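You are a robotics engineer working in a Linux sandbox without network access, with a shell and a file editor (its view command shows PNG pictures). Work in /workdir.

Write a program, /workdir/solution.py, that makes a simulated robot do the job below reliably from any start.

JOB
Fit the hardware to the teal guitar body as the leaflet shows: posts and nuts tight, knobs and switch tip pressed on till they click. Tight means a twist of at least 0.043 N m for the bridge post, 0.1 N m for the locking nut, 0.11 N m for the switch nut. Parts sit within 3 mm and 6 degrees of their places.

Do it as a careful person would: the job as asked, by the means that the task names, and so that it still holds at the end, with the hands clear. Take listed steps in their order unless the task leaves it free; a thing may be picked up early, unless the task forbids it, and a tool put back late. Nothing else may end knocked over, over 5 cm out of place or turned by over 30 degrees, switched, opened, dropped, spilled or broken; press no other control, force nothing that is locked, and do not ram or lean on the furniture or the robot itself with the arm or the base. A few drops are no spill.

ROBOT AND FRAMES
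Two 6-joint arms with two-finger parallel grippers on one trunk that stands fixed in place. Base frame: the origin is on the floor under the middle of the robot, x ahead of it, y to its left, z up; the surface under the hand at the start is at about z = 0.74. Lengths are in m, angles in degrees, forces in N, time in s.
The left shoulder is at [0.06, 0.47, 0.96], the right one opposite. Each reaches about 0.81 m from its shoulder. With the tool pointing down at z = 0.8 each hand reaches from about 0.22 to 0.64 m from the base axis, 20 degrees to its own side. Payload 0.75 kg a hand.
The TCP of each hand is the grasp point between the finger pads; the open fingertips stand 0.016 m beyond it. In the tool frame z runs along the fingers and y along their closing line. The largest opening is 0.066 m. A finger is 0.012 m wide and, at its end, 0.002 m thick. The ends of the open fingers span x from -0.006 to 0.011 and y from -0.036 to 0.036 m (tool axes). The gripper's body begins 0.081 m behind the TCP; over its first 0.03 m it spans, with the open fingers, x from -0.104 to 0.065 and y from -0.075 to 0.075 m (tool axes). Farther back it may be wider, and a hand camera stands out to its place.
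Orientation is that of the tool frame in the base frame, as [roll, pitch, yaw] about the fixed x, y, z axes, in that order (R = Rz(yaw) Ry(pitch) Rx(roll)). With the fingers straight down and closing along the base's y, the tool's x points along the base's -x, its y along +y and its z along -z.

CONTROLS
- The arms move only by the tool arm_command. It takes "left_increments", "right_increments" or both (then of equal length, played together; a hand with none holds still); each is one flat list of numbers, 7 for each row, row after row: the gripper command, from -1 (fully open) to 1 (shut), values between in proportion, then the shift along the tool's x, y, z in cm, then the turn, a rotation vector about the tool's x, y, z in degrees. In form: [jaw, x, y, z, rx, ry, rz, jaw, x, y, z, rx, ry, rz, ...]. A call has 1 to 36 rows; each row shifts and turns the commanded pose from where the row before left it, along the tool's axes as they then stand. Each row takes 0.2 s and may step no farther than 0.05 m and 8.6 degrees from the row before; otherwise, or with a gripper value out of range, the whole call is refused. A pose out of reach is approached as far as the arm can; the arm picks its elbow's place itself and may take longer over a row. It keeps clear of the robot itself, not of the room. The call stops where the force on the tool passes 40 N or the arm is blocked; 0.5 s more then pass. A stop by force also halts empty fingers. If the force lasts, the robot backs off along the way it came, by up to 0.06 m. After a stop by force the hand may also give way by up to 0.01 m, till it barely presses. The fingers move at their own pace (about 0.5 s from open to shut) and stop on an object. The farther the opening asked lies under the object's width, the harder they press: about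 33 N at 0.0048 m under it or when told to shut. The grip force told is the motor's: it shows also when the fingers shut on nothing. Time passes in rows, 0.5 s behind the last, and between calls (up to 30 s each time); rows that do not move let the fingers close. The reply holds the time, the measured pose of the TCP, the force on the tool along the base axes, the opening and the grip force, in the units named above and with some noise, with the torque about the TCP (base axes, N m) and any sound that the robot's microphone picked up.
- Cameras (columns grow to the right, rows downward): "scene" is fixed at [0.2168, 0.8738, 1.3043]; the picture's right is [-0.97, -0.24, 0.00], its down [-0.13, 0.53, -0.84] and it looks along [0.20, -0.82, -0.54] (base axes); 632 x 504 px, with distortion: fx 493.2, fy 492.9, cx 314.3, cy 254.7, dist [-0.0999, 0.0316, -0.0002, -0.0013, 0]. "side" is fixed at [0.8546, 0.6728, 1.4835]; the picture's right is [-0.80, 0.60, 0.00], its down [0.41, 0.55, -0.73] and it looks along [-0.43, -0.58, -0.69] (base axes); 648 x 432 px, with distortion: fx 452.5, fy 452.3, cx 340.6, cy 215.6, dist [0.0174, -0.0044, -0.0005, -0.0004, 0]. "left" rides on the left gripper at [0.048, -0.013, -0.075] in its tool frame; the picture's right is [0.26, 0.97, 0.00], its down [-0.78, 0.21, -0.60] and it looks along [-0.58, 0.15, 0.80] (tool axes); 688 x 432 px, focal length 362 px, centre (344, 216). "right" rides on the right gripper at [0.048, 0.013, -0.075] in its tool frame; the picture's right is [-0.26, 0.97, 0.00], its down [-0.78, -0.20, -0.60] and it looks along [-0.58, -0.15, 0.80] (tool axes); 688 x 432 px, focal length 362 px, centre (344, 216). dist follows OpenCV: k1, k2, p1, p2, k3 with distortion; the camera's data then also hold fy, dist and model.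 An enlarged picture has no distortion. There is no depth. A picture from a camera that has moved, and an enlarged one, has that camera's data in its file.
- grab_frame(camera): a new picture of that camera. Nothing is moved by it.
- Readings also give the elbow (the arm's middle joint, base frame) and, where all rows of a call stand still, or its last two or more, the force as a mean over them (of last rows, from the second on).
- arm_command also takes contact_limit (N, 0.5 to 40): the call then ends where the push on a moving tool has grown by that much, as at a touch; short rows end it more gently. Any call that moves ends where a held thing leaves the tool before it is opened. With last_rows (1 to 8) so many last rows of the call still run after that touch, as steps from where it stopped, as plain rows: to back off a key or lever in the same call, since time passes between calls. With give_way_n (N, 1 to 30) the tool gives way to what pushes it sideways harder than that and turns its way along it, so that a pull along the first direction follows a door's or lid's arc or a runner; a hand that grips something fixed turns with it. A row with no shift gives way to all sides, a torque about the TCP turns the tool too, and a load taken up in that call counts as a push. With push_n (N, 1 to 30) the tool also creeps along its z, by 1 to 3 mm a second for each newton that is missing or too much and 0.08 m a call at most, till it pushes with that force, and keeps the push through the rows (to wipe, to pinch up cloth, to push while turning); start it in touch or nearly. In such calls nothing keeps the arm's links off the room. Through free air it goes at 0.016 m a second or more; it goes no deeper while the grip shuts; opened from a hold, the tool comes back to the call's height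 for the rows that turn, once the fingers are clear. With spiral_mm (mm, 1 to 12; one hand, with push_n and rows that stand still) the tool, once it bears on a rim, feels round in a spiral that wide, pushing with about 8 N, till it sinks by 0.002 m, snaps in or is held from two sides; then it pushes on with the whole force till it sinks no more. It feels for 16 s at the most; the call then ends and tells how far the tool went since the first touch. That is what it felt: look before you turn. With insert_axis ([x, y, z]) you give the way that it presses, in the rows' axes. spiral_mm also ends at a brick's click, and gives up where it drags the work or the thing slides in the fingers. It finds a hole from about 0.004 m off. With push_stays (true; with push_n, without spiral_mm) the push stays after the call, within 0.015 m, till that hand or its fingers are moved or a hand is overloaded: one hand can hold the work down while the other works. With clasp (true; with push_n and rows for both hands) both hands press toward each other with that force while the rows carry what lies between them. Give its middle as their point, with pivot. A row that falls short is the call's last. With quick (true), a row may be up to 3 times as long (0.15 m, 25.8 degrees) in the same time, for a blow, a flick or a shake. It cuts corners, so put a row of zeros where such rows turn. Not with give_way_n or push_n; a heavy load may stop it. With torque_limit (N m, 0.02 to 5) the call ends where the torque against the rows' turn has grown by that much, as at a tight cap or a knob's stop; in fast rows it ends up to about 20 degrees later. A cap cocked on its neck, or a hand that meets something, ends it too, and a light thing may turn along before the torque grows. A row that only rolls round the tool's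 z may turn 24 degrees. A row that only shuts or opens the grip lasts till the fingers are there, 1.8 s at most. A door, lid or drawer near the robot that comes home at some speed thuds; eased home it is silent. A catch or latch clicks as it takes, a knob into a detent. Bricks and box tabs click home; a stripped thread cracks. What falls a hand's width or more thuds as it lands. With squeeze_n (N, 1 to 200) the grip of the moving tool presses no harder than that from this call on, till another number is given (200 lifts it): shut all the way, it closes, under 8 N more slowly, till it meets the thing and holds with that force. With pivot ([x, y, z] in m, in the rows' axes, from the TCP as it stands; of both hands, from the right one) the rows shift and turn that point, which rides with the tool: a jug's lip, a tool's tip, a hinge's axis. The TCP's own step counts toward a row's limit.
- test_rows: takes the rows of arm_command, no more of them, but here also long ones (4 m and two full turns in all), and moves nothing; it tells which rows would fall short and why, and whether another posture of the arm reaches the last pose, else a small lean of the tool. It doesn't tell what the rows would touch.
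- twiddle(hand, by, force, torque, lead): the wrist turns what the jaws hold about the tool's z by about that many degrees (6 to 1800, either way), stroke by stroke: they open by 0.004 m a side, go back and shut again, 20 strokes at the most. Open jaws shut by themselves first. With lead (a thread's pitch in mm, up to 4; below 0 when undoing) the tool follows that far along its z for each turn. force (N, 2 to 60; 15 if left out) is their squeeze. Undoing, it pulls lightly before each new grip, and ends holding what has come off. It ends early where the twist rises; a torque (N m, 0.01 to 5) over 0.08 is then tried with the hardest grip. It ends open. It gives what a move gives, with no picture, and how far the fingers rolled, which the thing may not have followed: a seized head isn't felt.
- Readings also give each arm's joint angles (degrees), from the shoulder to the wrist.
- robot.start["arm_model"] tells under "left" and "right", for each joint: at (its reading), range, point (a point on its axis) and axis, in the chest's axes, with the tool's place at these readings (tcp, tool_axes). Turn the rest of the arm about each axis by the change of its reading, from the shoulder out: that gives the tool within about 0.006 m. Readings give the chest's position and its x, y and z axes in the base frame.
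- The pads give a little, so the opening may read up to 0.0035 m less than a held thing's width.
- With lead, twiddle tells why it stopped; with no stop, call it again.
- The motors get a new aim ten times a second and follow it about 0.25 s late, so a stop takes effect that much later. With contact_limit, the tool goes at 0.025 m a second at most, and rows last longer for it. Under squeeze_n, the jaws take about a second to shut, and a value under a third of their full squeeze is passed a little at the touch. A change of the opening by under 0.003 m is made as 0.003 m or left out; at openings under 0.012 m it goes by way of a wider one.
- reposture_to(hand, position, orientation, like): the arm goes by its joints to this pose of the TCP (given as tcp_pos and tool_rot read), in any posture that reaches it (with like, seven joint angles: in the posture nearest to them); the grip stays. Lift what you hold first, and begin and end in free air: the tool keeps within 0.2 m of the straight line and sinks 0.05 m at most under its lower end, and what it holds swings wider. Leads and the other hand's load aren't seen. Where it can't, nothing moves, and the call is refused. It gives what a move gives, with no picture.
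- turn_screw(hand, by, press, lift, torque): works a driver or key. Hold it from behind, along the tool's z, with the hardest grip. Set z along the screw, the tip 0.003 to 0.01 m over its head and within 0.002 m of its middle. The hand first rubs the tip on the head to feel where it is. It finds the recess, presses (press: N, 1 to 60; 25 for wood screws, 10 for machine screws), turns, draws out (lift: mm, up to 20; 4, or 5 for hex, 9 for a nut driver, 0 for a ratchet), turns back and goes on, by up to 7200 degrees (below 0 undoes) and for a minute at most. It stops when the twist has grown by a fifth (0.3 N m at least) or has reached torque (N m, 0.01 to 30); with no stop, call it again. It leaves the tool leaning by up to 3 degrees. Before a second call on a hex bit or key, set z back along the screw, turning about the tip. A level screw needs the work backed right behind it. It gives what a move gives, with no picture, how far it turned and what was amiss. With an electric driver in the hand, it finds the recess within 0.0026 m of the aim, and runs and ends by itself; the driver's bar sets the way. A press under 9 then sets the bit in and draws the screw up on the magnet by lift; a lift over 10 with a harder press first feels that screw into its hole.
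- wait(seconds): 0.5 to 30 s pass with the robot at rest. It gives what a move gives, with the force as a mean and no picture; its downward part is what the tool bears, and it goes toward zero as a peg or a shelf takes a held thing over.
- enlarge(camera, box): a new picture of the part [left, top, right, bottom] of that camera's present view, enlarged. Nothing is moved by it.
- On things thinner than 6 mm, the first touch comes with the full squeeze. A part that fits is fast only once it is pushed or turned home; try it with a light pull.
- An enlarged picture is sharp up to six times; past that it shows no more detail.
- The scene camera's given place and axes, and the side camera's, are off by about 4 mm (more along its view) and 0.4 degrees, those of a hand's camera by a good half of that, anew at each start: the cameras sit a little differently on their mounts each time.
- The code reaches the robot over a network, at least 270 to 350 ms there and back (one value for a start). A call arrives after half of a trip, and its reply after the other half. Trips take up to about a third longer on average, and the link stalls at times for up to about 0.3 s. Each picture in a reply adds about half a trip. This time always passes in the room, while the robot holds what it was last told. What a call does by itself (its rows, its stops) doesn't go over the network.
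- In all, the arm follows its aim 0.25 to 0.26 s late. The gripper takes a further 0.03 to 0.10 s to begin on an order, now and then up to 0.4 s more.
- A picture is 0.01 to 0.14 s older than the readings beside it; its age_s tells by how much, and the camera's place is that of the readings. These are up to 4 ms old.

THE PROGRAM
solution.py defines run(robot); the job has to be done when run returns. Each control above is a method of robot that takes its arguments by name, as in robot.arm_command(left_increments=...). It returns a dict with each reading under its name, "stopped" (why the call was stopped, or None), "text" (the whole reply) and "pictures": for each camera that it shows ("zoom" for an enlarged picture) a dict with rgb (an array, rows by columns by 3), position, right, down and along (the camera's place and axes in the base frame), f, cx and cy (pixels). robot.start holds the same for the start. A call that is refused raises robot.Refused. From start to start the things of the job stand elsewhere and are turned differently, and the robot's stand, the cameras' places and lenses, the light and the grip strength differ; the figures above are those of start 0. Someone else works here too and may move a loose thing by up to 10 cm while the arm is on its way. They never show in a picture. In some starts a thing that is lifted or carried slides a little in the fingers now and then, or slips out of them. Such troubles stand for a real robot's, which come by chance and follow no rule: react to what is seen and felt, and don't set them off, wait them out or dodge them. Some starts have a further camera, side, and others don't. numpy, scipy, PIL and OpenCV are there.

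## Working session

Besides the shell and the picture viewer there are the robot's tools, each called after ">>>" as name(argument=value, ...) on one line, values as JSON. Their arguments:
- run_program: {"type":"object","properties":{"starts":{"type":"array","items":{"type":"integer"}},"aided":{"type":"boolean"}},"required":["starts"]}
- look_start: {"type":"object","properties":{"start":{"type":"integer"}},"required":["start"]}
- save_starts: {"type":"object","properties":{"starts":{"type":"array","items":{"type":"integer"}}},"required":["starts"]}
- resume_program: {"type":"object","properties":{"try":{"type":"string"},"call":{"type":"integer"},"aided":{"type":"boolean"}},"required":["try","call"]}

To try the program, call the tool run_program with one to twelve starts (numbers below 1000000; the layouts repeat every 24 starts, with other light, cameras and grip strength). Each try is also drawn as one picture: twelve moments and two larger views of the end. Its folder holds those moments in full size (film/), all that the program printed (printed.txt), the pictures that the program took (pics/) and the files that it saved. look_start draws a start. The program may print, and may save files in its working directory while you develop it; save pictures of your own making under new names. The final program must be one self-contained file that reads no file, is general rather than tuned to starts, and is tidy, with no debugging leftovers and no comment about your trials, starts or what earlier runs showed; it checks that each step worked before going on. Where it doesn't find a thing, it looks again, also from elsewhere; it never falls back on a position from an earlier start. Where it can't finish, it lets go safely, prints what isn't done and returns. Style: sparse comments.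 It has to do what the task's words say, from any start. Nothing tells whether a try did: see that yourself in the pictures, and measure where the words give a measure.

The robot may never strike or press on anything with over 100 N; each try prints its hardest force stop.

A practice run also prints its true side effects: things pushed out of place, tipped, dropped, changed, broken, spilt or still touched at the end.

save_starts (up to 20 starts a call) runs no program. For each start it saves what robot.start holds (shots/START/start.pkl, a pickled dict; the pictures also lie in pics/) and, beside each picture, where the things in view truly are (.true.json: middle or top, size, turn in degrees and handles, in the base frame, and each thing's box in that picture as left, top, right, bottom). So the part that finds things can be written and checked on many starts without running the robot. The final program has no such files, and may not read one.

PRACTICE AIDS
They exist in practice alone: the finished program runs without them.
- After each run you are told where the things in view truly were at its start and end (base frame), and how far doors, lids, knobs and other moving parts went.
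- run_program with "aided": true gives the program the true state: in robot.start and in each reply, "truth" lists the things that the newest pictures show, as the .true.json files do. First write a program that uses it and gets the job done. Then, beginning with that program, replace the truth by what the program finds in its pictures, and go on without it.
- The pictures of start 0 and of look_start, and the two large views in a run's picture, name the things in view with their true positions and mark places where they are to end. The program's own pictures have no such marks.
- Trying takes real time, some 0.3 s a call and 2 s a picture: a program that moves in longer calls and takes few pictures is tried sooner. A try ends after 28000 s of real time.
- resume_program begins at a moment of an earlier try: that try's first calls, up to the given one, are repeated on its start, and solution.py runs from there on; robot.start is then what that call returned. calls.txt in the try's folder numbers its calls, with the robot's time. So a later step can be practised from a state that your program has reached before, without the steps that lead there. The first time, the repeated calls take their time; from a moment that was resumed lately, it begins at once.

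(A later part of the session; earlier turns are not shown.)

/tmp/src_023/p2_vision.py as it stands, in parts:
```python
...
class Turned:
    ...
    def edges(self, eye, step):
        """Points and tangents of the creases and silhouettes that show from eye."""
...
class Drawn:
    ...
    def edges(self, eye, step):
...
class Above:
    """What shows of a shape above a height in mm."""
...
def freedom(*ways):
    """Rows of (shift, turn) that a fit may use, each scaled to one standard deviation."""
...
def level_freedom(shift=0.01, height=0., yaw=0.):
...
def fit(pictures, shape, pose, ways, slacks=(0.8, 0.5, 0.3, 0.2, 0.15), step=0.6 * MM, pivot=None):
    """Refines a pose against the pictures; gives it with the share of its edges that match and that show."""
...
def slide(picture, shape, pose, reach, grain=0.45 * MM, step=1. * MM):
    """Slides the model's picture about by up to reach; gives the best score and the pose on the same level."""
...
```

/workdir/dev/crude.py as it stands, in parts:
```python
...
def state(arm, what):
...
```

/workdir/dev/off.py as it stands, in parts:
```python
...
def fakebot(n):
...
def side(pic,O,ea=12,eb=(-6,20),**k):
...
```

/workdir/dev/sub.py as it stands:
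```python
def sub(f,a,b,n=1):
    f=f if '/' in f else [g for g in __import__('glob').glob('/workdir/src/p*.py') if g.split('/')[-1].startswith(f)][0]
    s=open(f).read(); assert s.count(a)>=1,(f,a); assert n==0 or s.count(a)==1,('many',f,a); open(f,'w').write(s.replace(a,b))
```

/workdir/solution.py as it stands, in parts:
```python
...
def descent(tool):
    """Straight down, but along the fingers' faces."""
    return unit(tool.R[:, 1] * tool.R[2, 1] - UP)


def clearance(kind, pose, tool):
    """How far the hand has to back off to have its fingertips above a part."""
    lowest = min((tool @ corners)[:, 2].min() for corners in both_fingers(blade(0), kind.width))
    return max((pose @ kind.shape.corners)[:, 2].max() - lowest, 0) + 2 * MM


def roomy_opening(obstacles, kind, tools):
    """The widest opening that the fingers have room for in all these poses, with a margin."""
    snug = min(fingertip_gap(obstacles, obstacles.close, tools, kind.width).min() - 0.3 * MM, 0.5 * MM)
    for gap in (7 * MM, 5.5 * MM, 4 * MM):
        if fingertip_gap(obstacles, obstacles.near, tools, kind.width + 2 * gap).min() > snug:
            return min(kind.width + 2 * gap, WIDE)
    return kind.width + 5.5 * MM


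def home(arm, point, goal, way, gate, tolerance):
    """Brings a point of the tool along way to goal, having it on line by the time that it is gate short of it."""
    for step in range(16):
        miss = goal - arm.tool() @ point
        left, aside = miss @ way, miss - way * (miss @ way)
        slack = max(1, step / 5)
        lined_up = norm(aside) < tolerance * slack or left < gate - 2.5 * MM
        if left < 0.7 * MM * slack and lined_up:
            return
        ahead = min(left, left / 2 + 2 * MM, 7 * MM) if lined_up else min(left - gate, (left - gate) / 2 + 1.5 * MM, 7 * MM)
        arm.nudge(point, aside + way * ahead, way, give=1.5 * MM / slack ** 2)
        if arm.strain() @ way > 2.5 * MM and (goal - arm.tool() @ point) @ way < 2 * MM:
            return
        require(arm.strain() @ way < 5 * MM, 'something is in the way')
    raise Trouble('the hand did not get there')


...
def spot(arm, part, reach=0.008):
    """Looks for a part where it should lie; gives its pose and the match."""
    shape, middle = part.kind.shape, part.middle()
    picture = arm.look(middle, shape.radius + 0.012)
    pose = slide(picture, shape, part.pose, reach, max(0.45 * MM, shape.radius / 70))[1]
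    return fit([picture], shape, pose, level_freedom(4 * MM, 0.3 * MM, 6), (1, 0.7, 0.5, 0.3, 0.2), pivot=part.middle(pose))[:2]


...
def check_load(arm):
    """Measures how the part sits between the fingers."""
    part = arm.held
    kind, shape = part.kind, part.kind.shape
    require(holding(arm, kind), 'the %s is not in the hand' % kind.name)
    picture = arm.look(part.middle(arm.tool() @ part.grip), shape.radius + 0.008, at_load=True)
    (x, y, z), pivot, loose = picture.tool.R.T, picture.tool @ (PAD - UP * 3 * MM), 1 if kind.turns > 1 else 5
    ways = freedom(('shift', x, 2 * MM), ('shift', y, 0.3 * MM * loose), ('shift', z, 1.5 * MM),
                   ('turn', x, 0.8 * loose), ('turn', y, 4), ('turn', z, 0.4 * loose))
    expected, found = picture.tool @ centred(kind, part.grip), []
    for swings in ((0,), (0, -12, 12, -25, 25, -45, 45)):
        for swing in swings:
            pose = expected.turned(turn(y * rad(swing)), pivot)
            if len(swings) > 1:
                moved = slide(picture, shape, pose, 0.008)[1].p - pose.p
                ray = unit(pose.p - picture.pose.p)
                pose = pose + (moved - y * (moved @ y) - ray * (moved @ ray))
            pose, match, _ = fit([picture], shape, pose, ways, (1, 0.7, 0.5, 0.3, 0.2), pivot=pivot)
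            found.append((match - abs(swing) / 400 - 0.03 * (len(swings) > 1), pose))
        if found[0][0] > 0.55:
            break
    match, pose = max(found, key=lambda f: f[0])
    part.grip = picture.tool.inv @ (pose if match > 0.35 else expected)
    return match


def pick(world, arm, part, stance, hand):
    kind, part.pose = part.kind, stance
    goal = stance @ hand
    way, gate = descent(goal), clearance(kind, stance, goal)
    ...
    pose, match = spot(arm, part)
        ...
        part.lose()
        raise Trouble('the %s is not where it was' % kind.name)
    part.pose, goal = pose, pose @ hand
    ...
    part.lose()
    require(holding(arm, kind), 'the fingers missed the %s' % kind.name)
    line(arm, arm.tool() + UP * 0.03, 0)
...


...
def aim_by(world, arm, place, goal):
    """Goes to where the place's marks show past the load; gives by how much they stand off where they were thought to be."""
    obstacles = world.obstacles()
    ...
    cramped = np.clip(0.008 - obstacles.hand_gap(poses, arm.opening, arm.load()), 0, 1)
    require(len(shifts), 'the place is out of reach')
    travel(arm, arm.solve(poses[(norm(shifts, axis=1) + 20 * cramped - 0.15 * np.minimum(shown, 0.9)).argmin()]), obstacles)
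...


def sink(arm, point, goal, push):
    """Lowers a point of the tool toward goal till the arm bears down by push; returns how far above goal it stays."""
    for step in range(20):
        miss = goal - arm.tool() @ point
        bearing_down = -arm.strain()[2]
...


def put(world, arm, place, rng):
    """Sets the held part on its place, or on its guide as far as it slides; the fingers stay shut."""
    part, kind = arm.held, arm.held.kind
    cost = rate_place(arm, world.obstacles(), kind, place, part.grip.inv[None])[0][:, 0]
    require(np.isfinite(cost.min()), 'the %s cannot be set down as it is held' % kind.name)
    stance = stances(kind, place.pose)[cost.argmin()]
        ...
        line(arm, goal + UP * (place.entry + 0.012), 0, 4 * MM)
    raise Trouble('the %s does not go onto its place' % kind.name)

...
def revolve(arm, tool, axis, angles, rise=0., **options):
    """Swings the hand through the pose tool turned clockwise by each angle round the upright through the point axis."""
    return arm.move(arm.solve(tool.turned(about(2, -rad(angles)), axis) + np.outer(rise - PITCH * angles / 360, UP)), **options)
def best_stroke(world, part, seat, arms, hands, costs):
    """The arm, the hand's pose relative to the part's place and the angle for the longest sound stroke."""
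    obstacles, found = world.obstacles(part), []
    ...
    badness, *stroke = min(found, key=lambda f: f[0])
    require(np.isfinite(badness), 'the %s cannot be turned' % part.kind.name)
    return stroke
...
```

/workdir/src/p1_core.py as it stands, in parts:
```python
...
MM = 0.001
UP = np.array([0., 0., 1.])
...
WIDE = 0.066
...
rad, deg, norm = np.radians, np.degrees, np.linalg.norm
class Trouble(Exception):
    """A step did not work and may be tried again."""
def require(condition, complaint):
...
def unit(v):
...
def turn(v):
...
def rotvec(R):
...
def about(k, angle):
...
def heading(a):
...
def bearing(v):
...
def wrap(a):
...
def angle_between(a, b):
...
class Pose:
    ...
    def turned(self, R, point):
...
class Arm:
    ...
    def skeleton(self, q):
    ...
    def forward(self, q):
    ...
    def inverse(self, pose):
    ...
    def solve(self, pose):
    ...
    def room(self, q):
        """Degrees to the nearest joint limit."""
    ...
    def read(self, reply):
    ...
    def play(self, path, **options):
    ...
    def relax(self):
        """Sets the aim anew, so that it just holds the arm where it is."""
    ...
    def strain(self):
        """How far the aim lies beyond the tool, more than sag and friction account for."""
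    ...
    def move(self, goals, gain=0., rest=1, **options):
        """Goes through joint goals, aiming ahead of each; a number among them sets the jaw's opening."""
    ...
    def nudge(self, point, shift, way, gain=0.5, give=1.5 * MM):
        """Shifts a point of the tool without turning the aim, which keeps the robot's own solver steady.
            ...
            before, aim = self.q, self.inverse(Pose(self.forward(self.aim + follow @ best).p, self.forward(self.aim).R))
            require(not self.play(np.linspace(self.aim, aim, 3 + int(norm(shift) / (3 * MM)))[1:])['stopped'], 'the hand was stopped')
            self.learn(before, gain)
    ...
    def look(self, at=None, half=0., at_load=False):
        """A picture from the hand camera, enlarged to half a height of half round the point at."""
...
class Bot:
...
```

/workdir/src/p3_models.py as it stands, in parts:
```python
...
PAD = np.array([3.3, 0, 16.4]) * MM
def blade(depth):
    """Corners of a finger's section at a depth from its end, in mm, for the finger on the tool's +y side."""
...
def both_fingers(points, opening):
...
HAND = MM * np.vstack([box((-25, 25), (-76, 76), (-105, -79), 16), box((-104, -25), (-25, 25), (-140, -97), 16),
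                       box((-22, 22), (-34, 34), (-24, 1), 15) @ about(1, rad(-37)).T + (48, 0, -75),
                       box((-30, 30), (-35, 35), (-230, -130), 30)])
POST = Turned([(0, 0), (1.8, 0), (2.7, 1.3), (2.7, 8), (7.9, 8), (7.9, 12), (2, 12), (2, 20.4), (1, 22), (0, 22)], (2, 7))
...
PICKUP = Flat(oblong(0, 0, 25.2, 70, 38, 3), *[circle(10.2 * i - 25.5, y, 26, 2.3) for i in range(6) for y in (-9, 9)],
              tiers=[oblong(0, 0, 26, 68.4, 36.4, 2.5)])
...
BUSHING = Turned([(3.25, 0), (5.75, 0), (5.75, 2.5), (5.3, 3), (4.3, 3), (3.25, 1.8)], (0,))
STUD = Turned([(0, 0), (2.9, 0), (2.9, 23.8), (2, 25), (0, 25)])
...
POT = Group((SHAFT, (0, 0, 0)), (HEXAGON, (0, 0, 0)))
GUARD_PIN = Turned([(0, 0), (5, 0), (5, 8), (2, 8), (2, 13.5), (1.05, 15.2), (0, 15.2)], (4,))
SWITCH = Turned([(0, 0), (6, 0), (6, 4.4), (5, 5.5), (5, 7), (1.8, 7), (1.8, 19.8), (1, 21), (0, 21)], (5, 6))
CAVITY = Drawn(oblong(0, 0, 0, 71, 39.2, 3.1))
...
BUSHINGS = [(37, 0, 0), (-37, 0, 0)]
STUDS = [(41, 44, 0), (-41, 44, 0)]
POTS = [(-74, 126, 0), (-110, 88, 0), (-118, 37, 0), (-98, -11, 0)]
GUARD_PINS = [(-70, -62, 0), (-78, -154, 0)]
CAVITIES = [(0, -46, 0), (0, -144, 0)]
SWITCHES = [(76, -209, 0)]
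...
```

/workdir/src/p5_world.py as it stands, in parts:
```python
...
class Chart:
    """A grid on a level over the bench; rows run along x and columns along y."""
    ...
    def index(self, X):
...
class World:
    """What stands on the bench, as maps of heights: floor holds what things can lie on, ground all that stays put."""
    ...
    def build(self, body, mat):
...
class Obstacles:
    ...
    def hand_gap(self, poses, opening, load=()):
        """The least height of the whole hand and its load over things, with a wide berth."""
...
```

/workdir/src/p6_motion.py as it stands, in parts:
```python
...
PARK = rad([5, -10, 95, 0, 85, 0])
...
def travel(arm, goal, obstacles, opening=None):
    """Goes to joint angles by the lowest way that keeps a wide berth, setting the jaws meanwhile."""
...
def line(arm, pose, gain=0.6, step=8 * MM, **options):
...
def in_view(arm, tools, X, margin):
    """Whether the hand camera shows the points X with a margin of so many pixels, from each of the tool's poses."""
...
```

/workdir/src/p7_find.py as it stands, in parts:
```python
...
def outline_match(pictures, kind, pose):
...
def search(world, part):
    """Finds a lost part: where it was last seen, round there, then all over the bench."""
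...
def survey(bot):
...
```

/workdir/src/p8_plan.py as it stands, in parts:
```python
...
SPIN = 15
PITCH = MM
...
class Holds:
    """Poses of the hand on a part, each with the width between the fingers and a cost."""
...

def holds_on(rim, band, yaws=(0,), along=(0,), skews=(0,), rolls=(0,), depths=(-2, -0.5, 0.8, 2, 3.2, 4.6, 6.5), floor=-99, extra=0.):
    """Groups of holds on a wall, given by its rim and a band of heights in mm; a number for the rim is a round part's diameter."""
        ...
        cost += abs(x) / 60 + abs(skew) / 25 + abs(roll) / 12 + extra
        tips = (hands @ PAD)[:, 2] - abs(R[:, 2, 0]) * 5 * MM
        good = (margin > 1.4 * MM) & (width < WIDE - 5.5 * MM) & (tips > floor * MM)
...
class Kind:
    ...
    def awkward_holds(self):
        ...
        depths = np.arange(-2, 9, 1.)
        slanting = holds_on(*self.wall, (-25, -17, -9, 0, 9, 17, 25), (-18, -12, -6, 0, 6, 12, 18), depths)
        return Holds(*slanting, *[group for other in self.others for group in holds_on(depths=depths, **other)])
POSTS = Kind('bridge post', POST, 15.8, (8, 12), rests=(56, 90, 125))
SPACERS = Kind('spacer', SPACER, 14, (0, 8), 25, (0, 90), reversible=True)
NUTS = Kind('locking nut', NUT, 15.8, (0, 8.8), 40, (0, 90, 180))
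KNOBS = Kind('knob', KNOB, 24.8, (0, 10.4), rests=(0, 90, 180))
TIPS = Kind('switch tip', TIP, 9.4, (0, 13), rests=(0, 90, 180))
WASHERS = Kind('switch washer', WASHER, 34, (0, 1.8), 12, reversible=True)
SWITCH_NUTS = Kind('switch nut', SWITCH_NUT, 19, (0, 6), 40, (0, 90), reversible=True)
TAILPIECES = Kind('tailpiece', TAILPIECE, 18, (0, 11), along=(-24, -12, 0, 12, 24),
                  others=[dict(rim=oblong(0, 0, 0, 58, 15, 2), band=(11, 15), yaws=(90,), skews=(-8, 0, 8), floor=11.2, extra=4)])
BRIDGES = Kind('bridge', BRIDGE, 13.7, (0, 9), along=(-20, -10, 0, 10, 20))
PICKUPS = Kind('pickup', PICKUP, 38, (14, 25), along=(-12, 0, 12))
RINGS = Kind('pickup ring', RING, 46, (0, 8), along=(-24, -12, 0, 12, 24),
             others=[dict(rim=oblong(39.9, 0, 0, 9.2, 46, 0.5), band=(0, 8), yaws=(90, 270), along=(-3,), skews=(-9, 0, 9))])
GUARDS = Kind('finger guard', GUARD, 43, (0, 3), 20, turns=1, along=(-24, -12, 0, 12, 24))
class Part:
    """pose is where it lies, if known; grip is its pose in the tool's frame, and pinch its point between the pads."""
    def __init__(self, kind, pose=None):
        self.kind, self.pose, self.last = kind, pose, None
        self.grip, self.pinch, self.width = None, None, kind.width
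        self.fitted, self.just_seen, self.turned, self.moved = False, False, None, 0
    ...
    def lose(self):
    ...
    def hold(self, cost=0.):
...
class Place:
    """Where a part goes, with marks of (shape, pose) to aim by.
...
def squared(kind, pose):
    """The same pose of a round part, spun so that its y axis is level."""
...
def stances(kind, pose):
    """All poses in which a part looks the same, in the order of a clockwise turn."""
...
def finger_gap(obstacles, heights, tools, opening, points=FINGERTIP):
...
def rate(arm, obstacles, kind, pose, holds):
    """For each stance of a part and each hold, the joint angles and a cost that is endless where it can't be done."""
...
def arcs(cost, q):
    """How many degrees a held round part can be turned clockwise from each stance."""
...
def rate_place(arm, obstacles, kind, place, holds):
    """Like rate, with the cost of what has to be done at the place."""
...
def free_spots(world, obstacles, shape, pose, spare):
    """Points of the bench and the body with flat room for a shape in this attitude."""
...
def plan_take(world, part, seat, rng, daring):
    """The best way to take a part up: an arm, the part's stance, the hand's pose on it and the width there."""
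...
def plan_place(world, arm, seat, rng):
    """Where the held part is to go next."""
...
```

```bash
cd /workdir && cat > src/p9_skills.py <<'E'


# ---------------------------------------------------------------- taking up

def descent(tool):
    """Straight down, but along the fingers' faces."""
    return unit(tool.R[:, 1] * tool.R[2, 1] - UP)


def lowest_fingertip(tool, opening):
    return min((tool @ corners)[:, 2].min() for corners in both_fingers(blade(0), opening))


def clearance(part, tool):
    """How far the hand has to back off to have its fingertips above a part."""
    return max((part.pose @ part.kind.shape.corners)[:, 2].max() - lowest_fingertip(tool, part.width), 0) + 2 * MM


def roomy_opening(obstacles, width, tools):
    """The widest opening that the fingers have room for in all these poses, with a margin."""
    snug = min(finger_gap(obstacles, obstacles.close, tools, width).min() - 0.3 * MM, 0.5 * MM)
    for gap in (7 * MM, 5.5 * MM, 4 * MM):
        if finger_gap(obstacles, obstacles.near, tools, width + 2 * gap).min() > snug:
            return min(width + 2 * gap, WIDE)
    return width + 5.5 * MM


def home(arm, point, goal, way, gate, tolerance):
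    """Brings a point of the tool along way to goal, having it on line by the time that it is gate short of it."""
    for step in range(16):
        miss = goal - arm.tool() @ point
        left, aside = miss @ way, miss - way * (miss @ way)
        slack = max(1, step / 5)
        lined_up = norm(aside) < tolerance * slack or gate > 0 and left < gate - 2.5 * MM
        if left < 0.7 * MM * slack and lined_up:
            return
        ahead = min(left, left / 2 + 2 * MM, 7 * MM) if lined_up else min(left - gate, (left - gate) / 2 + 1.5 * MM, 7 * MM)
        arm.nudge(point, aside + way * ahead, way, give=1.5 * MM / slack ** 2)
        if arm.strain() @ way > 2.5 * MM and (goal - arm.tool() @ point) @ way < 2 * MM:
            return
        require(arm.strain() @ way < 6 * MM, 'something is in the way')
    raise Trouble('the hand did not get there')


def set_yaw(arm, pose, tolerance):
    line(arm, pose)
    for _ in range(3):
        if abs(rotvec(pose.R @ arm.tool().R.T)[2]) > rad(tolerance):
            line(arm, pose)


def spot(arm, part, reach=0.008):
    """Looks for a part where it should lie; gives its pose and the match."""
    shape, middle = part.kind.shape, part.middle()
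    picture = arm.look(middle, shape.radius + 0.012)
    pose = slide(picture, shape, part.pose, reach, max(0.45 * MM, shape.radius / 70))[1]
    pose, match, _ = fit([picture], shape, pose, level_freedom(4 * MM, 0.3 * MM, 6), (1, 0.7, 0.5, 0.3, 0.2), pivot=part.middle(pose))
    return pose, max(match, outline_match([picture], part.kind, pose))


def holding(arm, part):
    return min(part.width, part.kind.width) - 5 * MM < arm.opening < part.width + 3 * MM


def centred(part, grip, share=1.):
    """A part's pose in the tool's frame once the fingers have centred it, and by that share squared it up."""
    y, k = np.array([0, 1., 0]), abs(grip.R[1, :2]).argmax()
    if part.kind.round:
        pinch, facing = part.middle(grip), unit(y - grip.axis * grip.axis[1])
    else:
        pinch, facing = grip @ part.pinch, grip.R[:, k] * np.sign(grip.R[1, k])
    return grip.turned(turn(share * np.cross(facing, y)), pinch) + -y * pinch[1]


def check_load(arm):
    """Measures how the part sits between the fingers."""
    part, shape = arm.held, arm.held.kind.shape
    require(holding(arm, part), 'the %s is not in the hand' % part.kind.name)
    picture = arm.look(part.middle(arm.tool() @ part.grip), shape.radius + 0.008, at_load=True)
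    (x, y, z), pivot, loose = picture.tool.R.T, picture.tool @ (PAD - UP * 3 * MM), 5 if part.askew else 1
    ways = freedom(('shift', x, 2 * MM), ('shift', y, 0.3 * MM * loose), ('shift', z, 1.5 * MM),
                   ('turn', x, 0.8 * loose), ('turn', y, 4), ('turn', z, 0.4 * loose))
    slacks = (2, 1.4) * part.askew + (1, 0.7, 0.5, 0.3, 0.2)
    expected = [picture.tool @ centred(part, part.grip, share) for share in ((0, 0.35, 0.7, 1) if part.askew else (1,))]
    found = [fit([picture], shape, pose, ways, slacks, pivot=pivot)[:2] for pose in expected]
    for swing in (0, -12, 12, -25, 25, -45, 45) if max(match for _, match in found) < 0.55 else ():
        pose = expected[0].turned(turn(y * rad(swing)), pivot)
        moved, ray = slide(picture, shape, pose, 0.008)[1].p - pose.p, unit(pose.p - picture.pose.p)
        pose, match, _ = fit([picture], shape, pose + (moved - y * (moved @ y) - ray * (moved @ ray)), ways, slacks, pivot=pivot)
        found.append((pose, match - abs(swing) / 400 - 0.03))
    pose, match = max(found, key=lambda f: f[1])
    part.grip = picture.tool.inv @ (pose if match > 0.33 else expected[0])
    return match


def pick(world, part, arm, stance, hand, width):
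    part.pose, part.width, part.pinch = stance, width, hand @ PAD
    part.askew = bool(part.kind is GUARDS or abs(hand.R[:2, 1]).max() < 0.999)
    goal = stance @ hand
    way, gate = descent(goal), clearance(part, goal)
    travel(arm, arm.solve(goal + way * -(gate + 0.02)), world.obstacles(), roomy_opening(world.obstacles(part), width, goal[None]))
    pose, match = spot(arm, part)
    if match > 0.33 and norm(part.middle(pose) - part.middle()) < 5 * MM:
        part.pose, goal = pose, pose @ hand
    elif not part.just_seen:
        part.lose()
        raise Trouble('the %s is not where it was' % part.kind.name)
    part.just_seen = False
    try:
        set_yaw(arm, goal + way * -(gate + 6 * MM), 3)
        home(arm, PAD, goal @ PAD, way, gate, 1.2 * MM)
        arm.grip(0., squeeze_n=part.kind.squeeze)
        require(holding(arm, part), 'the fingers missed the %s' % part.kind.name)
        arm.held, part.grip = part, centred(part, arm.tool().inv @ part.pose, not part.askew)
    finally:
        part.lose()
    line(arm, arm.tool() + UP * 0.03, 0)
    check_load(arm)


# ---------------------------------------------------------------- setting down

def let_go(arm, obstacles):
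    part, tool = arm.held, arm.tool()
    arm.grip(roomy_opening(obstacles, part.width, tool[None]))
    arm.held, part.pose = None, tool @ part.grip


def back_off(arm, part):
    tool = arm.tool()
    line(arm, tool + descent(tool) * -(clearance(part, tool) + 0.018), 0, 4 * MM)


def aim_by(world, arm, place, goal):
    """Goes to where the place's marks show past the load; gives by how much they stand off where they were thought to be."""
    obstacles = world.obstacles()
    X = np.vstack([(pose @ shape.edges(UP, 2 * MM)[0])[::2] for shape, pose in place.marks] or [place.pose.p])
    steps = np.arange(-60, 61, 10) * MM
    shifts = np.array(list(itertools.product(steps, steps, place.clear + np.array([12, 22, 35, 55]) * MM)))
    shifts = shifts[arm.room(arm.solve(goal + shifts)) > 2]
    require(len(shifts), 'the place is out of reach')
    poses = Pose(goal.p + shifts, np.tile(goal.R, (len(shifts), 1, 1)))
    shown = in_view(arm, poses, X, 2 * MM).mean(1) * bool(place.marks)
    cramped = np.clip(0.008 - obstacles.hand_gap(poses, arm.opening, arm.load()), 0, 1)
    travel(arm, arm.solve(poses[(norm(shifts, axis=1) + 20 * cramped - 0.15 * np.minimum(shown, 0.9)).argmin()]), obstacles)
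    offsets = []
    for shape, pose in place.marks:
        points = pose @ shape.edges(UP, MM)[0]
        picture = arm.look(points.mean(0), norm(points - points.mean(0), axis=1).max() + 0.008)
        found, match, shown = fit([picture], shape, slide(picture, shape, pose, 5 * MM)[1], level_freedom(3 * MM, 0.2 * MM))
        if match > 0.45 and shown > 0.4:
            offsets.append((found.p - pose.p) * (1, 1, 0))
    return np.mean(offsets, 0) if offsets else np.zeros(3)


def sink(arm, point, goal, push, guided=0.):
    """Lowers a point of the tool toward goal till the arm bears down by push; returns how far above goal it stays.

    From the height guided above goal on, it follows its guide."""
    for step in range(20):
        miss, load = goal - arm.tool() @ point, -arm.strain()[2]
        if miss[2] > -0.4 * MM or load > push * (1 if arm.force[2] > 5 else 2):
            break
        down = min(-miss[2] + 0.3 * MM, 2.5 * MM if step < 2 or load > MM else 5 * MM)
        arm.nudge(point, miss * (1, 1, 0) * (load < MM and -miss[2] > guided) - UP * down, -UP, 0)
    return (arm.tool() @ point - goal)[2]


def stir(arm, point, goal):
    """Circles the hand about the wrist while its load bears on a rim; returns whether the load then dropped."""
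    rest, start, wrist = arm.aim, arm.tool() @ point, arm.skeleton(arm.aim)[1]
    aim, centre, here = arm.forward(rest), np.zeros(3), start
    lever = aim @ point - wrist
    for half in range(8):
        angles = 180 * half + np.arange(30, 181, 30.)
        shifts = centre + heading(angles) * (2 + angles[:, None] / 200) * MM
        poses = aim.turned(turn(np.cross(lever, shifts) / (lever @ lever) + np.outer(np.sin(rad(0.7 * angles)), UP * rad(1))), wrist)
        require(not arm.play(arm.inverse(poses + (aim @ point + shifts - poses @ point)))['stopped'], 'the hand was stopped')
        before, here = here, arm.tool() @ point
        centre += (goal - (before + here) / 2) * (0.7, 0.7, 0)
        if here[2] < start[2] - 1.3 * MM or norm((here - goal)[:2]) > 3 * MM:
            break
    arm.play([arm.inverse(aim + (here - start) * (1, 1, 0))] * 2)
    return (arm.tool() @ point)[2] < start[2] - MM


def put(world, arm, place, rng):
    """Sets the held part on its place, or on its guide as far as it slides; the fingers stay shut."""
    part, kind = arm.held, arm.held.kind
    cost = rate_place(arm, world.obstacles(), kind, place, Holds(part.hold()))[:, 0]
    require(np.isfinite(cost.min()), 'the %s cannot be set down as it is held' % kind.name)
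    stance, grip = stances(kind, place.pose)[cost.argmin()], part.grip
    for attempt in range(4):
        offset = aim_by(world, arm, place, stance @ part.grip.inv)
        check_load(arm)
        require(norm(part.middle(part.grip) - part.middle(grip)) < 3 * MM and angle_between(part.grip.axis, grip.axis) < 7,
                'the %s has shifted in the fingers' % kind.name)
        goal = (stance + offset + heading(rng.uniform(0, 360)) * attempt * 0.3 * MM) @ part.grip.inv
        point = goal.inv @ (place.pose.p + (goal @ part.grip).p - stance.p)
        bottom = goal @ point
        set_yaw(arm, goal + UP * (place.clear + 9 * MM), 3 if kind.round or not place.entry else 0.6)
        if place.clear > place.entry:
            home(arm, point, bottom + UP * (place.clear + 2 * MM), -UP, 0, 1.5 * MM)
        home(arm, point, bottom + UP * (place.entry + 1.5 * MM), -UP, 0, 0.55 * MM if place.entry else 2 * MM)
        if not place.entry:
            sink(arm, point, bottom - UP * MM, MM)
            return offset
        low, leeway = place.start - 1.5 * MM * bool(place.finish), 2.5 * MM + 1.5 * MM * (place.finish == 'press')
        left = sink(arm, point, bottom + UP * low, 3 * MM, place.entry - low - 2 * MM)
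        for _ in range(2):
            if left > leeway and place.finish != 'screw' and stir(arm, point, bottom):
                left = sink(arm, point, bottom + UP * low, 3 * MM, 1)
            else:
                break
        if left < leeway and norm((arm.tool() @ point - bottom)[:2]) < 3.5 * MM:
            return offset
        lift_off(arm, place)
    raise Trouble('the %s does not go onto its place' % kind.name)


def lift_off(arm, place):
    """Draws the held part straight up off its guide."""
    arm.relax()
    lowest = (arm.tool() @ arm.load()[0])[:, 2].min()
    line(arm, arm.tool() + UP * max(place.pose.p[2] + place.clear + 0.012 - lowest, 5 * MM), 0, 4 * MM)


def lay_down(world, arm):
    """Lays the held part down just as it is held, on the nearest free spot."""
    part, obstacles, tool = arm.held, world.obstacles(), arm.tool()
    pose = tool @ part.grip
    lowest = min((tool @ arm.load()[0])[:, 2].min(), lowest_fingertip(tool, part.width + 8 * MM))
    shifts = free_spots(world, obstacles, part.kind.shape, pose, 0.016) - (*pose.p[:2], lowest - MM)
    tools = Pose(tool.p + shifts, np.tile(tool.R, (len(shifts), 1, 1)))
    badness = norm(shifts, axis=1) + (arm.room(arm.solve(tools)) < 8) + (obstacles.gap(obstacles.wide, tools, HAND) < 5 * MM)
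    goal = tools[badness.argmin()]
    travel(arm, arm.solve(goal + UP * 0.02), obstacles)
    sink(arm, PAD, goal @ PAD, MM)
    let_go(arm, obstacles)
    back_off(arm, part)
    part.lose()


# ---------------------------------------------------------------- pressing and screwing

def press(arm, seat, clicks):
    """Pushes the held part down till more than so many clicks have been heard; returns whether they have."""
    while arm.bot.clicks == clicks and -arm.strain()[2] < 0.022 and arm.force[2] < 32:
        sunk = (arm.tool() @ arm.held.grip).p[2] < seat.pose.p[2] - 3 * MM
        if sunk or arm.play([arm.inverse(arm.forward(arm.aim) + UP * -2.5 * MM)] * 2)['stopped']:
            break
    arm.relax()
    return arm.bot.clicks > clicks


def revolve(arm, tool, axis, angles, rise=0.):
    """Swings the hand through the pose tool turned clockwise by each angle round the upright through the point axis."""
    poses = tool.turned(about(2, -rad(angles)), axis) + np.outer(rise - PITCH * angles / 360, UP)
    require(not arm.move(arm.solve(poses))['stopped'], 'the hand was stopped')


def start_thread(world, arm, axis):
    """Turns the held part under a push; if the thread then holds it against a pull, returns the angle."""
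    obstacles, qs = world.obstacles(), arm.solve(arm.tool().turned(about(2, -rad(np.arange(5, 300, 5))), axis))
    gaps = finger_gap(obstacles, obstacles.close, arm.tool(qs), arm.held.width)
    arc = 5 * np.cumprod((arm.room(qs) > 1) & (gaps > -MM)).sum()
    revolve(arm, arm.tool(), axis, np.arange(0, arc + 1, 7.5), -2.5 * MM)
    before = arm.tool().p[2]
    arm.move([arm.solve(arm.tool() + UP * 3.5 * MM)] * 2)
    caught = arm.tool().p[2] - before < 1.8 * MM
    arm.relax()
    return arc if caught else None


def best_stroke(world, part, pose):
    """The arm, the hand's pose relative to the part's place and the angle for the longest sound stroke."""
    obstacles, kind, holds, found = world.obstacles(part), part.kind, part.kind.holds, []
    for arm in world.bot.arms:
        cost, q = rate(arm, obstacles, kind, pose, holds)
        cost, arc = cost[:360 // SPIN], arcs(cost, q)[:360 // SPIN]
        lean = angle_between(holds.hands.axis, -UP)
        badness = np.where(arc > 0, 250 / np.maximum(arc, 1) + holds.costs + 0.3 * cost + (lean / 40) ** 2, np.inf)
        spin, g = np.unravel_index(badness.argmin(), badness.shape)
        found.append((badness[spin, g], arm, (squared(kind, pose) @ kind.spins[spin] @ holds.hands[g]) + -pose.p, arc[spin, g]))
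    badness, *stroke = min(found, key=lambda f: f[0])
    require(np.isfinite(badness), 'the %s cannot be turned' % kind.name)
    return stroke


def screw(world, part, seat):
    """Turns a part down its thread, stroke by stroke, till the twist has again and again stood well over what is asked."""
    axis, due = np.r_[part.pose.p[:2], seat.pose.p[2]], 360 * seat.start / PITCH
    arm, hand, arc = best_stroke(world, part, Pose(axis))
    opening = roomy_opening(world.obstacles(part), part.width, (hand + axis).turned(about(2, -rad(np.arange(0, arc, 7.5))), axis) + UP * 4 * MM)
    way, gate = descent(hand), clearance(part, hand + part.pose.p)
    travel(arm, arm.solve(hand + (part.pose.p - way * (gate + 0.015))), world.obstacles(), opening)
    idle, peaks, misses = [0.06], 0, 0
    while True:
        part.pose = Pose(axis + UP * max(seat.start - PITCH * part.turned / 360, 0))
        home(arm, PAD, hand @ PAD + part.pose.p, way, gate, 1.3 * MM)
        arm.grip(0., squeeze_n=part.kind.squeeze)
        tool, done, gate = arm.tool(), 0, 0
        while done < arc and peaks < 3 and holding(arm, part) and norm((arm.tool() @ part.pinch - axis)[:2]) < 1:
            piece = min(arc - done, 100, max(20, due - 220 - part.turned))
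            revolve(arm, tool, axis, done + np.linspace(0, piece, 2 + int(piece / 8))[1:])
            done, part.turned = done + piece, part.turned + piece
            if part.turned < due - 200:
                idle.append(arm.torque[2])
            else:
                peaks += holding(arm, part) and arm.torque[2] > max(np.median(idle), 0.05) + max(0.8 * seat.twist, 0.07)
        arm.grip(opening)
        misses = 0 if done else misses + 1
        if peaks >= 3 or misses > 2 or part.turned > due + 3 * 360:
            break
        revolve(arm, hand + part.pose.p, axis, np.r_[done, np.arange(done, 0, -7.5), 0], 4 * MM)
    back_off(arm, part)
    part.pose = Pose(axis)
    if misses > 2 or not shows_at(arm, part):
        part.lose()
    require(peaks >= 3, 'the %s does not get tight' % part.kind.name)
    part.fitted = True


def shows_at(arm, part):
    """Whether a part shows in the pose that it should have; takes the pose that it shows in."""
    pose, match = spot(arm, part, 0.005)
    if match > 0.36:
        part.pose = pose
    return match > 0.36
E
python - <<'E'
exec(open('/workdir/dev/sub.py').read())
sub('p8','self.grip, self.pinch, self.width = None, None, kind.width','self.grip, self.pinch, self.width, self.askew = None, None, kind.width, False')
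sub('p8','tips = (hands @ PAD)[:, 2] - abs(R[:, 2, 0]) * 5 * MM','tips = (hands @ PAD)[:, 2] - abs(R[:, 2, 0]) * 5 * MM - abs(R[:, 2, 1]) * (width / 2 + 3 * MM)')
sub('p8','floor=-99, extra','floor=-7.3, extra')
E
```

```text
(no output)
```

```bash
cd /workdir && python - <<'E'
exec(open('/workdir/dev/sub.py').read())
sub('p8','floor=-7.3, extra','floor=-99, extra')
sub('p8','(-18, -12, -6, 0, 6, 12, 18), depths)','(-18, -12, -6, 0, 6, 12, 18), depths, -7.3)')
sub('p9','''        while done < arc and peaks < 3 and holding(arm, part) and norm((arm.tool() @ part.pinch - axis)[:2]) < 1:
''','''        core = tool.inv @ part.middle()
        while done < arc and peaks < 3 and holding(arm, part) and norm((arm.tool() @ core - axis)[:2]) < 4.5 * MM:
''')
E
cat > src/pA_job.py <<'E'


# ---------------------------------------------------------------- the job

def seats(world):
    """Each kind with its place on the body, in the order of the leaflet."""
    def at(place, z=0., yaw=0.):
        return world.body @ Pose((np.array(place) + (0, 0, z)) * MM, about(2, rad(yaw)))

    for place in BUSHINGS:
        yield POSTS, Place(at(place, -5), 8, [(BUSHING, at(place))], 'screw', 4.5, 0.043)
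    for place in STUDS:
        yield SPACERS, Place(at(place), 25, [(STUD, at(place))])
    yield TAILPIECES, Place(at(np.mean(STUDS, 0), 8), 17, [(Above(STUD, 9), at(place)) for place in STUDS])
    for place in STUDS:
        yield NUTS, Place(at(place, 19), 6, [(Above(STUD, 20), at(place))], 'screw', 5, 0.1)
    yield BRIDGES, Place(at(np.mean(BUSHINGS, 0), 7), 10, [(Above(POST, 10), at(place, -5)) for place in BUSHINGS])
    for place in CAVITIES:
        yield PICKUPS, Place(at(place, -11), 11, [(CAVITY, at(place))])
    for pose in [part.pose for part in world.parts if part.kind is PICKUPS]:
        yield RINGS, Place(pose + UP * 11 * MM, 15, [(PICKUP, pose)])
    yield GUARDS, Place(at(np.mean(GUARD_PINS, 0), 8, -90), 7.2, [(GUARD_PIN, at(place)) for place in GUARD_PINS])
    for place in SWITCHES:
        yield WASHERS, Place(at(place), 7, [(SWITCH, at(place))], clear=21)
        yield SWITCH_NUTS, Place(at(place, 1.8), 5.2, [(Above(SWITCH, 3), at(place))], 'screw', 4.7, 0.11, clear=19.2)
    for place in POTS:
        yield KNOBS, Place(at(place, 3), 10, [(POT, at(place))], 'press', 3)
    for place in SWITCHES:
        yield TIPS, Place(at(place, 13), 8, [(Above(SWITCH, 9), at(place))], 'press', 3)


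def sits(part, pose):
    """Whether a part lies in this pose."""
    poses = stances(part.kind, pose)
    turns = deg(norm(rotvec(poses.R @ part.pose.R.T), axis=1))
    tilts = angle_between(poses.axis, part.pose.axis) if part.kind.round else turns
    return ((tilts < 4) & (norm(poses.p - part.pose.p, axis=1) < 2 * MM)).any()


def set_down(world, arm, place, rng):
    """Puts the held part on a place, presses it home or starts it on its thread, lets go and looks at it."""
    part, clicks = arm.held, world.bot.clicks
    pose = place.pose + put(world, arm, place, rng)
    if place.finish == 'screw':
        part.turned = start_thread(world, arm, pose.p)
    if place.finish == 'press':
        part.fitted = press(arm, place, clicks)
    if place.finish and not part.fitted and part.turned is None:
        lift_off(arm, place)
        raise Trouble('the %s did not catch' % part.kind.name)
    let_go(arm, world.obstacles())
    poses = stances(part.kind, pose + UP * place.start * (place.finish == 'screw'))
    part.pose = poses[norm(rotvec(poses.R @ part.pose.R.T), axis=1).argmin()]
    back_off(arm, part)
    if place.finish == 'screw':
        part.pose = pose + UP * place.start
    elif not shows_at(arm, part) and not part.fitted:
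        part.lose()


def advance(world, kind, seat, rng, daring):
    """Takes one step toward having a part of this kind on its seat; returns whether one is there."""
    parts = [part for part in world.parts if part.kind is kind and not part.fitted]
    for arm in world.bot.arms:
        if arm.held:
            part, place = arm.held, plan_place(world, arm, seat, rng)
            if place is None:
                lay_down(world, arm)
            else:
                set_down(world, arm, place, rng)
            return part.fitted
    for part in sorted(parts, key=lambda part: (part.turned is None, part.moved == 0, part.pose is None)):
        if part.pose is None:
            search(world, part)
        if part.turned is not None:
            screw(world, part, seat)
        elif not seat.finish and sits(part, seat.pose):
            part.fitted = True
        else:
            take = plan_take(world, part, seat, rng, daring)
            if take is None:
                continue
            part.moved += 1
            pick(world, part, *take)
        return part.fitted
    for part in parts:
        part.lose()
    raise Trouble('there is no way to take the %s' % kind.name)


def fit_part(world, kind, seat, rng):
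    """Brings a part of this kind to its seat, by as many moves as it takes."""
    failures = 0
    for _ in range(45):
        try:
            if advance(world, kind, seat, rng, 0.1 * failures):
                return
        except Trouble as trouble:
            failures += 1
            print('%s; trying again' % trouble)
            recover(world)
            if failures > 11:
                break
    raise Trouble('the %s is not fitted' % kind.name)


def recover(world):
    """Takes stock of the hands and lifts them clear."""
    for arm in world.bot.arms:
        if abs(arm.q - PARK).max() > 0.1:
            arm.relax()
            if arm.held and not holding(arm, arm.held):
                arm.held.last, arm.held = arm.tool() @ arm.held.grip, None
            if not arm.held:
                arm.grip(min(arm.opening + 8 * MM, WIDE))
            arm.move(arm.solve(arm.tool() + np.outer(np.arange(1, 9), UP * 4 * MM)).clip(arm.LOW, arm.HIGH))


def withdraw(world):
    """Lays down what is still held and takes both hands clear."""
    for arm in world.bot.arms * 2:
        try:
            if arm.held:
                lay_down(world, arm)
            if abs(arm.q - PARK).max() > 0.1:
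                travel(arm, PARK, world.obstacles())
        except Trouble:
            recover(world)


def run(robot):
    bot, rng, world = Bot(robot), np.random.default_rng(0), None
    for _ in range(2):
        try:
            world = world or survey(bot)
        except Trouble as trouble:
            print(trouble)
    if world is None:
        print('Not done: nothing is fitted.')
        return
    try:
        for kind, seat in seats(world):
            fit_part(world, kind, seat, rng)
        print('All parts are fitted.')
    except Trouble as trouble:
        print('Not done: %s. Left over: %s.' % (trouble, ', '.join(part.kind.name for part in world.parts if not part.fitted)))
    withdraw(world)
E
cat > dev/state.py <<'E'
import base64, zlib
def save_state(w):
    P = lambda p: None if p is None else (p.p, p.R)
    arms = w.bot.arms
    return zlib.compress(pickle.dumps(dict(cal=[np.r_[a.offset, a.mount] for a in arms], body=P(w.body), mat=P(w.mat), hull=w.hull, front=w.front, stand=P(w.stand),
        parts=[(p.kind.name, P(p.pose), P(p.grip), P(p.last), p.fitted, p.moved) for p in w.parts], held=[w.parts.index(a.held) if a.held else None for a in arms], jaw=[a.jaw for a in arms], aim=[a.aim for a in arms], bias=[a.bias for a in arms])))
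def load_state(bot, blob):
    d = pickle.loads(zlib.decompress(blob)); P = lambda p: Pose(*p) if isinstance(p, tuple) else None
    kinds = {k.name: k for k in globals().values() if isinstance(k, Kind)}
    w = World.__new__(World); w.bot, w.chart, w.hull, w.front, w.parts = bot, Chart(0, MM), d['hull'], d['front'], []
    for name, pose, grip, last, fitted, moved in d['parts']:
        p = Part(kinds[name], P(pose)); p.grip, p.last, p.fitted, p.moved = P(grip), P(last), fitted, moved; w.parts.append(p)
    w.stand = P(d['stand']) if 'stand' in d else [p.pose for p in w.parts if p.kind is GUARDS][0]
    for a, c, h in zip(bot.arms, d['cal'], d['held']): a.offset, a.mount, a.held = c[:6], c[6:], None if h is None else w.parts[h]
    w.build(P(d['body']), P(d['mat'])); w.saved = d
    return w
E
cat > dev/truthworld.py <<'E'
exec(open('/workdir/dev/off.py').read()); exec(open('/workdir/dev/state.py').read())
import json
def truth(n):
    seen={}
    for f in glob.glob('/workdir/shots/%d/pics/*.true.json'%n):
        t=json.load(open(f)); t=t if isinstance(t,list) else t.get('things',t)
        for x in t: seen[(x['name'],tuple(x.get('centre',x.get('top',[]))))]=x
    return list(seen.values())
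def truthworld(n):
    b=fakebot(n); T=truth(n); w=World.__new__(World); w.bot,w.chart,w.parts,w.stand=b,Chart(0,MM),[],None
    W=np.array([x for x in T if x['name']=='switch washer'][0]['centre'])
    w.hull=np.zeros(Chart(0,4*MM).shape,np.float32); w.front=W[0]-.19
    K={'bridge':BRIDGES,'tailpiece':TAILPIECES,'covered pickup':PICKUPS,'pickup ring':RINGS,'finger guard':GUARDS}
    for x in T:
        if x['name'] in K:
            k=K[x['name']]; w.parts.append(Part(k,Pose((*x['centre'][:2],x['foot_top_z'][0]),about(2,rad(x['yaw']+90*(k is not GUARDS))))))
            if k is GUARDS: w.stand=w.parts[-1].pose
    w.build(Pose((W[0]+.005,W[1]-.24,.789)),Pose((W[0],W[1],.75)))
    return w
def hold_brief(stance,hand,width):
    t=stance@hand; y=hand.R[:,1]
    return 'lean%.0f roll%.0f skew%.0f w%.1f at%s'%(angle_between(t.axis,-UP),deg(np.arcsin(y[2])),wrap(2*(bearing(y)-90))/2,width/MM,np.round(hand@PAD/MM))
def simulate(w,part,seat,rng,verbose=False):
    out=[]
    for hop in range(4):
        t=time.time(); take=plan_take(w,part,seat,rng,0); t1=time.time()-t
        if not take: out.append('NO PLAN'); break
        arm,stance,hand,width=take; arm.q=arm.solve(stance@hand); part.grip,part.width,arm.held,part.pose=hand.inv,width,part,None
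        place=plan_place(w,arm,seat,rng); arm.held=None
        out.append('%s %s room%.0f -> %s %.0f+%.0fs'%(arm.side[0],hold_brief(stance,hand,width),arm.room(arm.q),'NO PLACE' if place is None else 'SEAT' if place is seat else np.round(place.pose.p/MM),t1,time.time()-t-t1))
        if place is None: break
        cost=rate_place(arm,w.obstacles(),part.kind,place,Holds(part.hold()))[:,0]; part.pose=stances(part.kind,place.pose)[cost.argmin()]
        if place is seat: out[-1]+=' lean%.0f'%angle_between((part.pose@hand).axis,-UP); break
    part.pose=seat.pose; part.fitted=True
    return out
if __name__=='__main__':
  rng=np.random.default_rng(0)
  for n in map(int,sys.argv[1:]):
    w=truthworld(n); b=w.bot
    for kind,seat in seats(w):
        parts=[p for p in w.parts if p.kind is kind and not p.fitted]
        if not parts: continue
        part=parts[0]; r=(part.pose.p-b.right.shoulder)*(1,1,0)
        where='%s d%.3f ang%.0f'%(kind.name,norm(r),abs(wrap(2*(bearing(part.pose.R[:,0])-bearing(r)))/2))
        out=simulate(w,part,seat,rng)
        if norm(r)>.585 or 'SEAT' not in out[-1]: print(n,where,' | '.join(out),flush=True)
E
export OMP_NUM_THREADS=1; (time python dev/truthworld.py 1 5 11 17 20 16 > /tmp/t1.txt) 2>&1 | grep real & python dev/truthworld.py 6 8 19 10 12 18 > /tmp/t2.txt; wait; cat /tmp/t1.txt /tmp/t2.txt
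```

```text
real	0m44.148s
1 tailpiece d0.664 ang72 r lean38 roll6 skew25 w25.5 at[-2.  2.  7.] room7 -> [512. -24. 789.] 3+1s | l lean30 roll0 skew0 w18.0 at[-12.   0.   5.] room15 -> SEAT 0+0s lean30
5 tailpiece d0.633 ang65 r lean38 roll0 skew9 w21.2 at[ 1. -1.  6.] room7 -> [420.  24. 789.] 3+1s | l lean15 roll0 skew0 w18.0 at[1. 0. 4.] room26 -> SEAT 0+0s lean15
11 tailpiece d0.648 ang64 r lean45 roll0 skew-17 w25.6 at[2. 2. 7.] room8 -> [428. 132. 789.] 3+1s | l lean0 roll0 skew0 w18.0 at[-24.   0.   2.] room31 -> SEAT 0+0s lean0
11 pickup ring d0.585 ang50 r lean15 roll0 skew0 w46.0 at[0. 0. 3.] room15 -> [ 456. -300.  740.] 0+1s | r lean22 roll0 skew0 w46.0 at[24.  0.  4.] room26 -> SEAT 0+0s lean22
17 tailpiece d0.670 ang62 r lean45 roll0 skew-25 w29.3 at[3. 4. 7.] room8 -> [ 352. -100.  740.] 3+1s | l lean23 roll0 skew0 w18.0 at[-23.   0.   4.] room16 -> SEAT 0+0s lean23
17 finger guard d0.585 ang64 r lean15 roll0 skew0 w43.2 at[-1.  0. -0.] room13 -> SEAT 0+0s lean15
20 tailpiece d0.723 ang87 NO PLAN
20 finger guard d0.609 ang86 r lean10 roll-6 skew0 w43.2 at[ 1.  1. -3.] room7 -> SEAT 6+0s lean10
16 bridge d0.650 ang82 r lean31 roll-6 skew25 w20.5 at[ 1. -2.  6.] room5 -> SEAT 2+0s lean31
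6 pickup ring d0.633 ang83 r lean23 roll0 skew90 w9.2 at[40.  3.  4.] room15 -> [ 468. -328.  740.] 3+1s | r lean22 roll0 skew0 w46.0 at[0. 0. 4.] room21 -> SEAT 0+0s lean22
8 pickup ring d0.640 ang71 r lean23 roll0 skew-90 w9.2 at[40. -3.  4.] room15 -> [ 460. -312.  740.] 3+0s | r lean0 roll0 skew0 w46.0 at[0. 0. 2.] room33 -> SEAT 0+0s lean0
19 pickup ring d0.686 ang86 r lean38 roll0 skew90 w9.2 at[40.  4.  5.] room11 -> [ 440. -268.  740.] 3+1s | r lean8 roll0 skew0 w46.0 at[0. 0. 3.] room25 -> SEAT 0+0s lean8
19 finger guard d0.600 ang68 r lean15 roll0 skew0 w43.2 at[-1.  0. -0.] room8 -> SEAT 0+0s lean15
10 finger guard d0.647 ang66 r lean45 roll0 skew-17 w48.5 at[-3.  4. -3.] room7 -> NO PLACE 6+1s
12 finger guard d0.647 ang66 r lean45 roll0 skew17 w51.3 at[ 3.  2. -2.] room8 -> NO PLACE 6+1s
18 finger guard d0.654 ang90 NO PLAN
```

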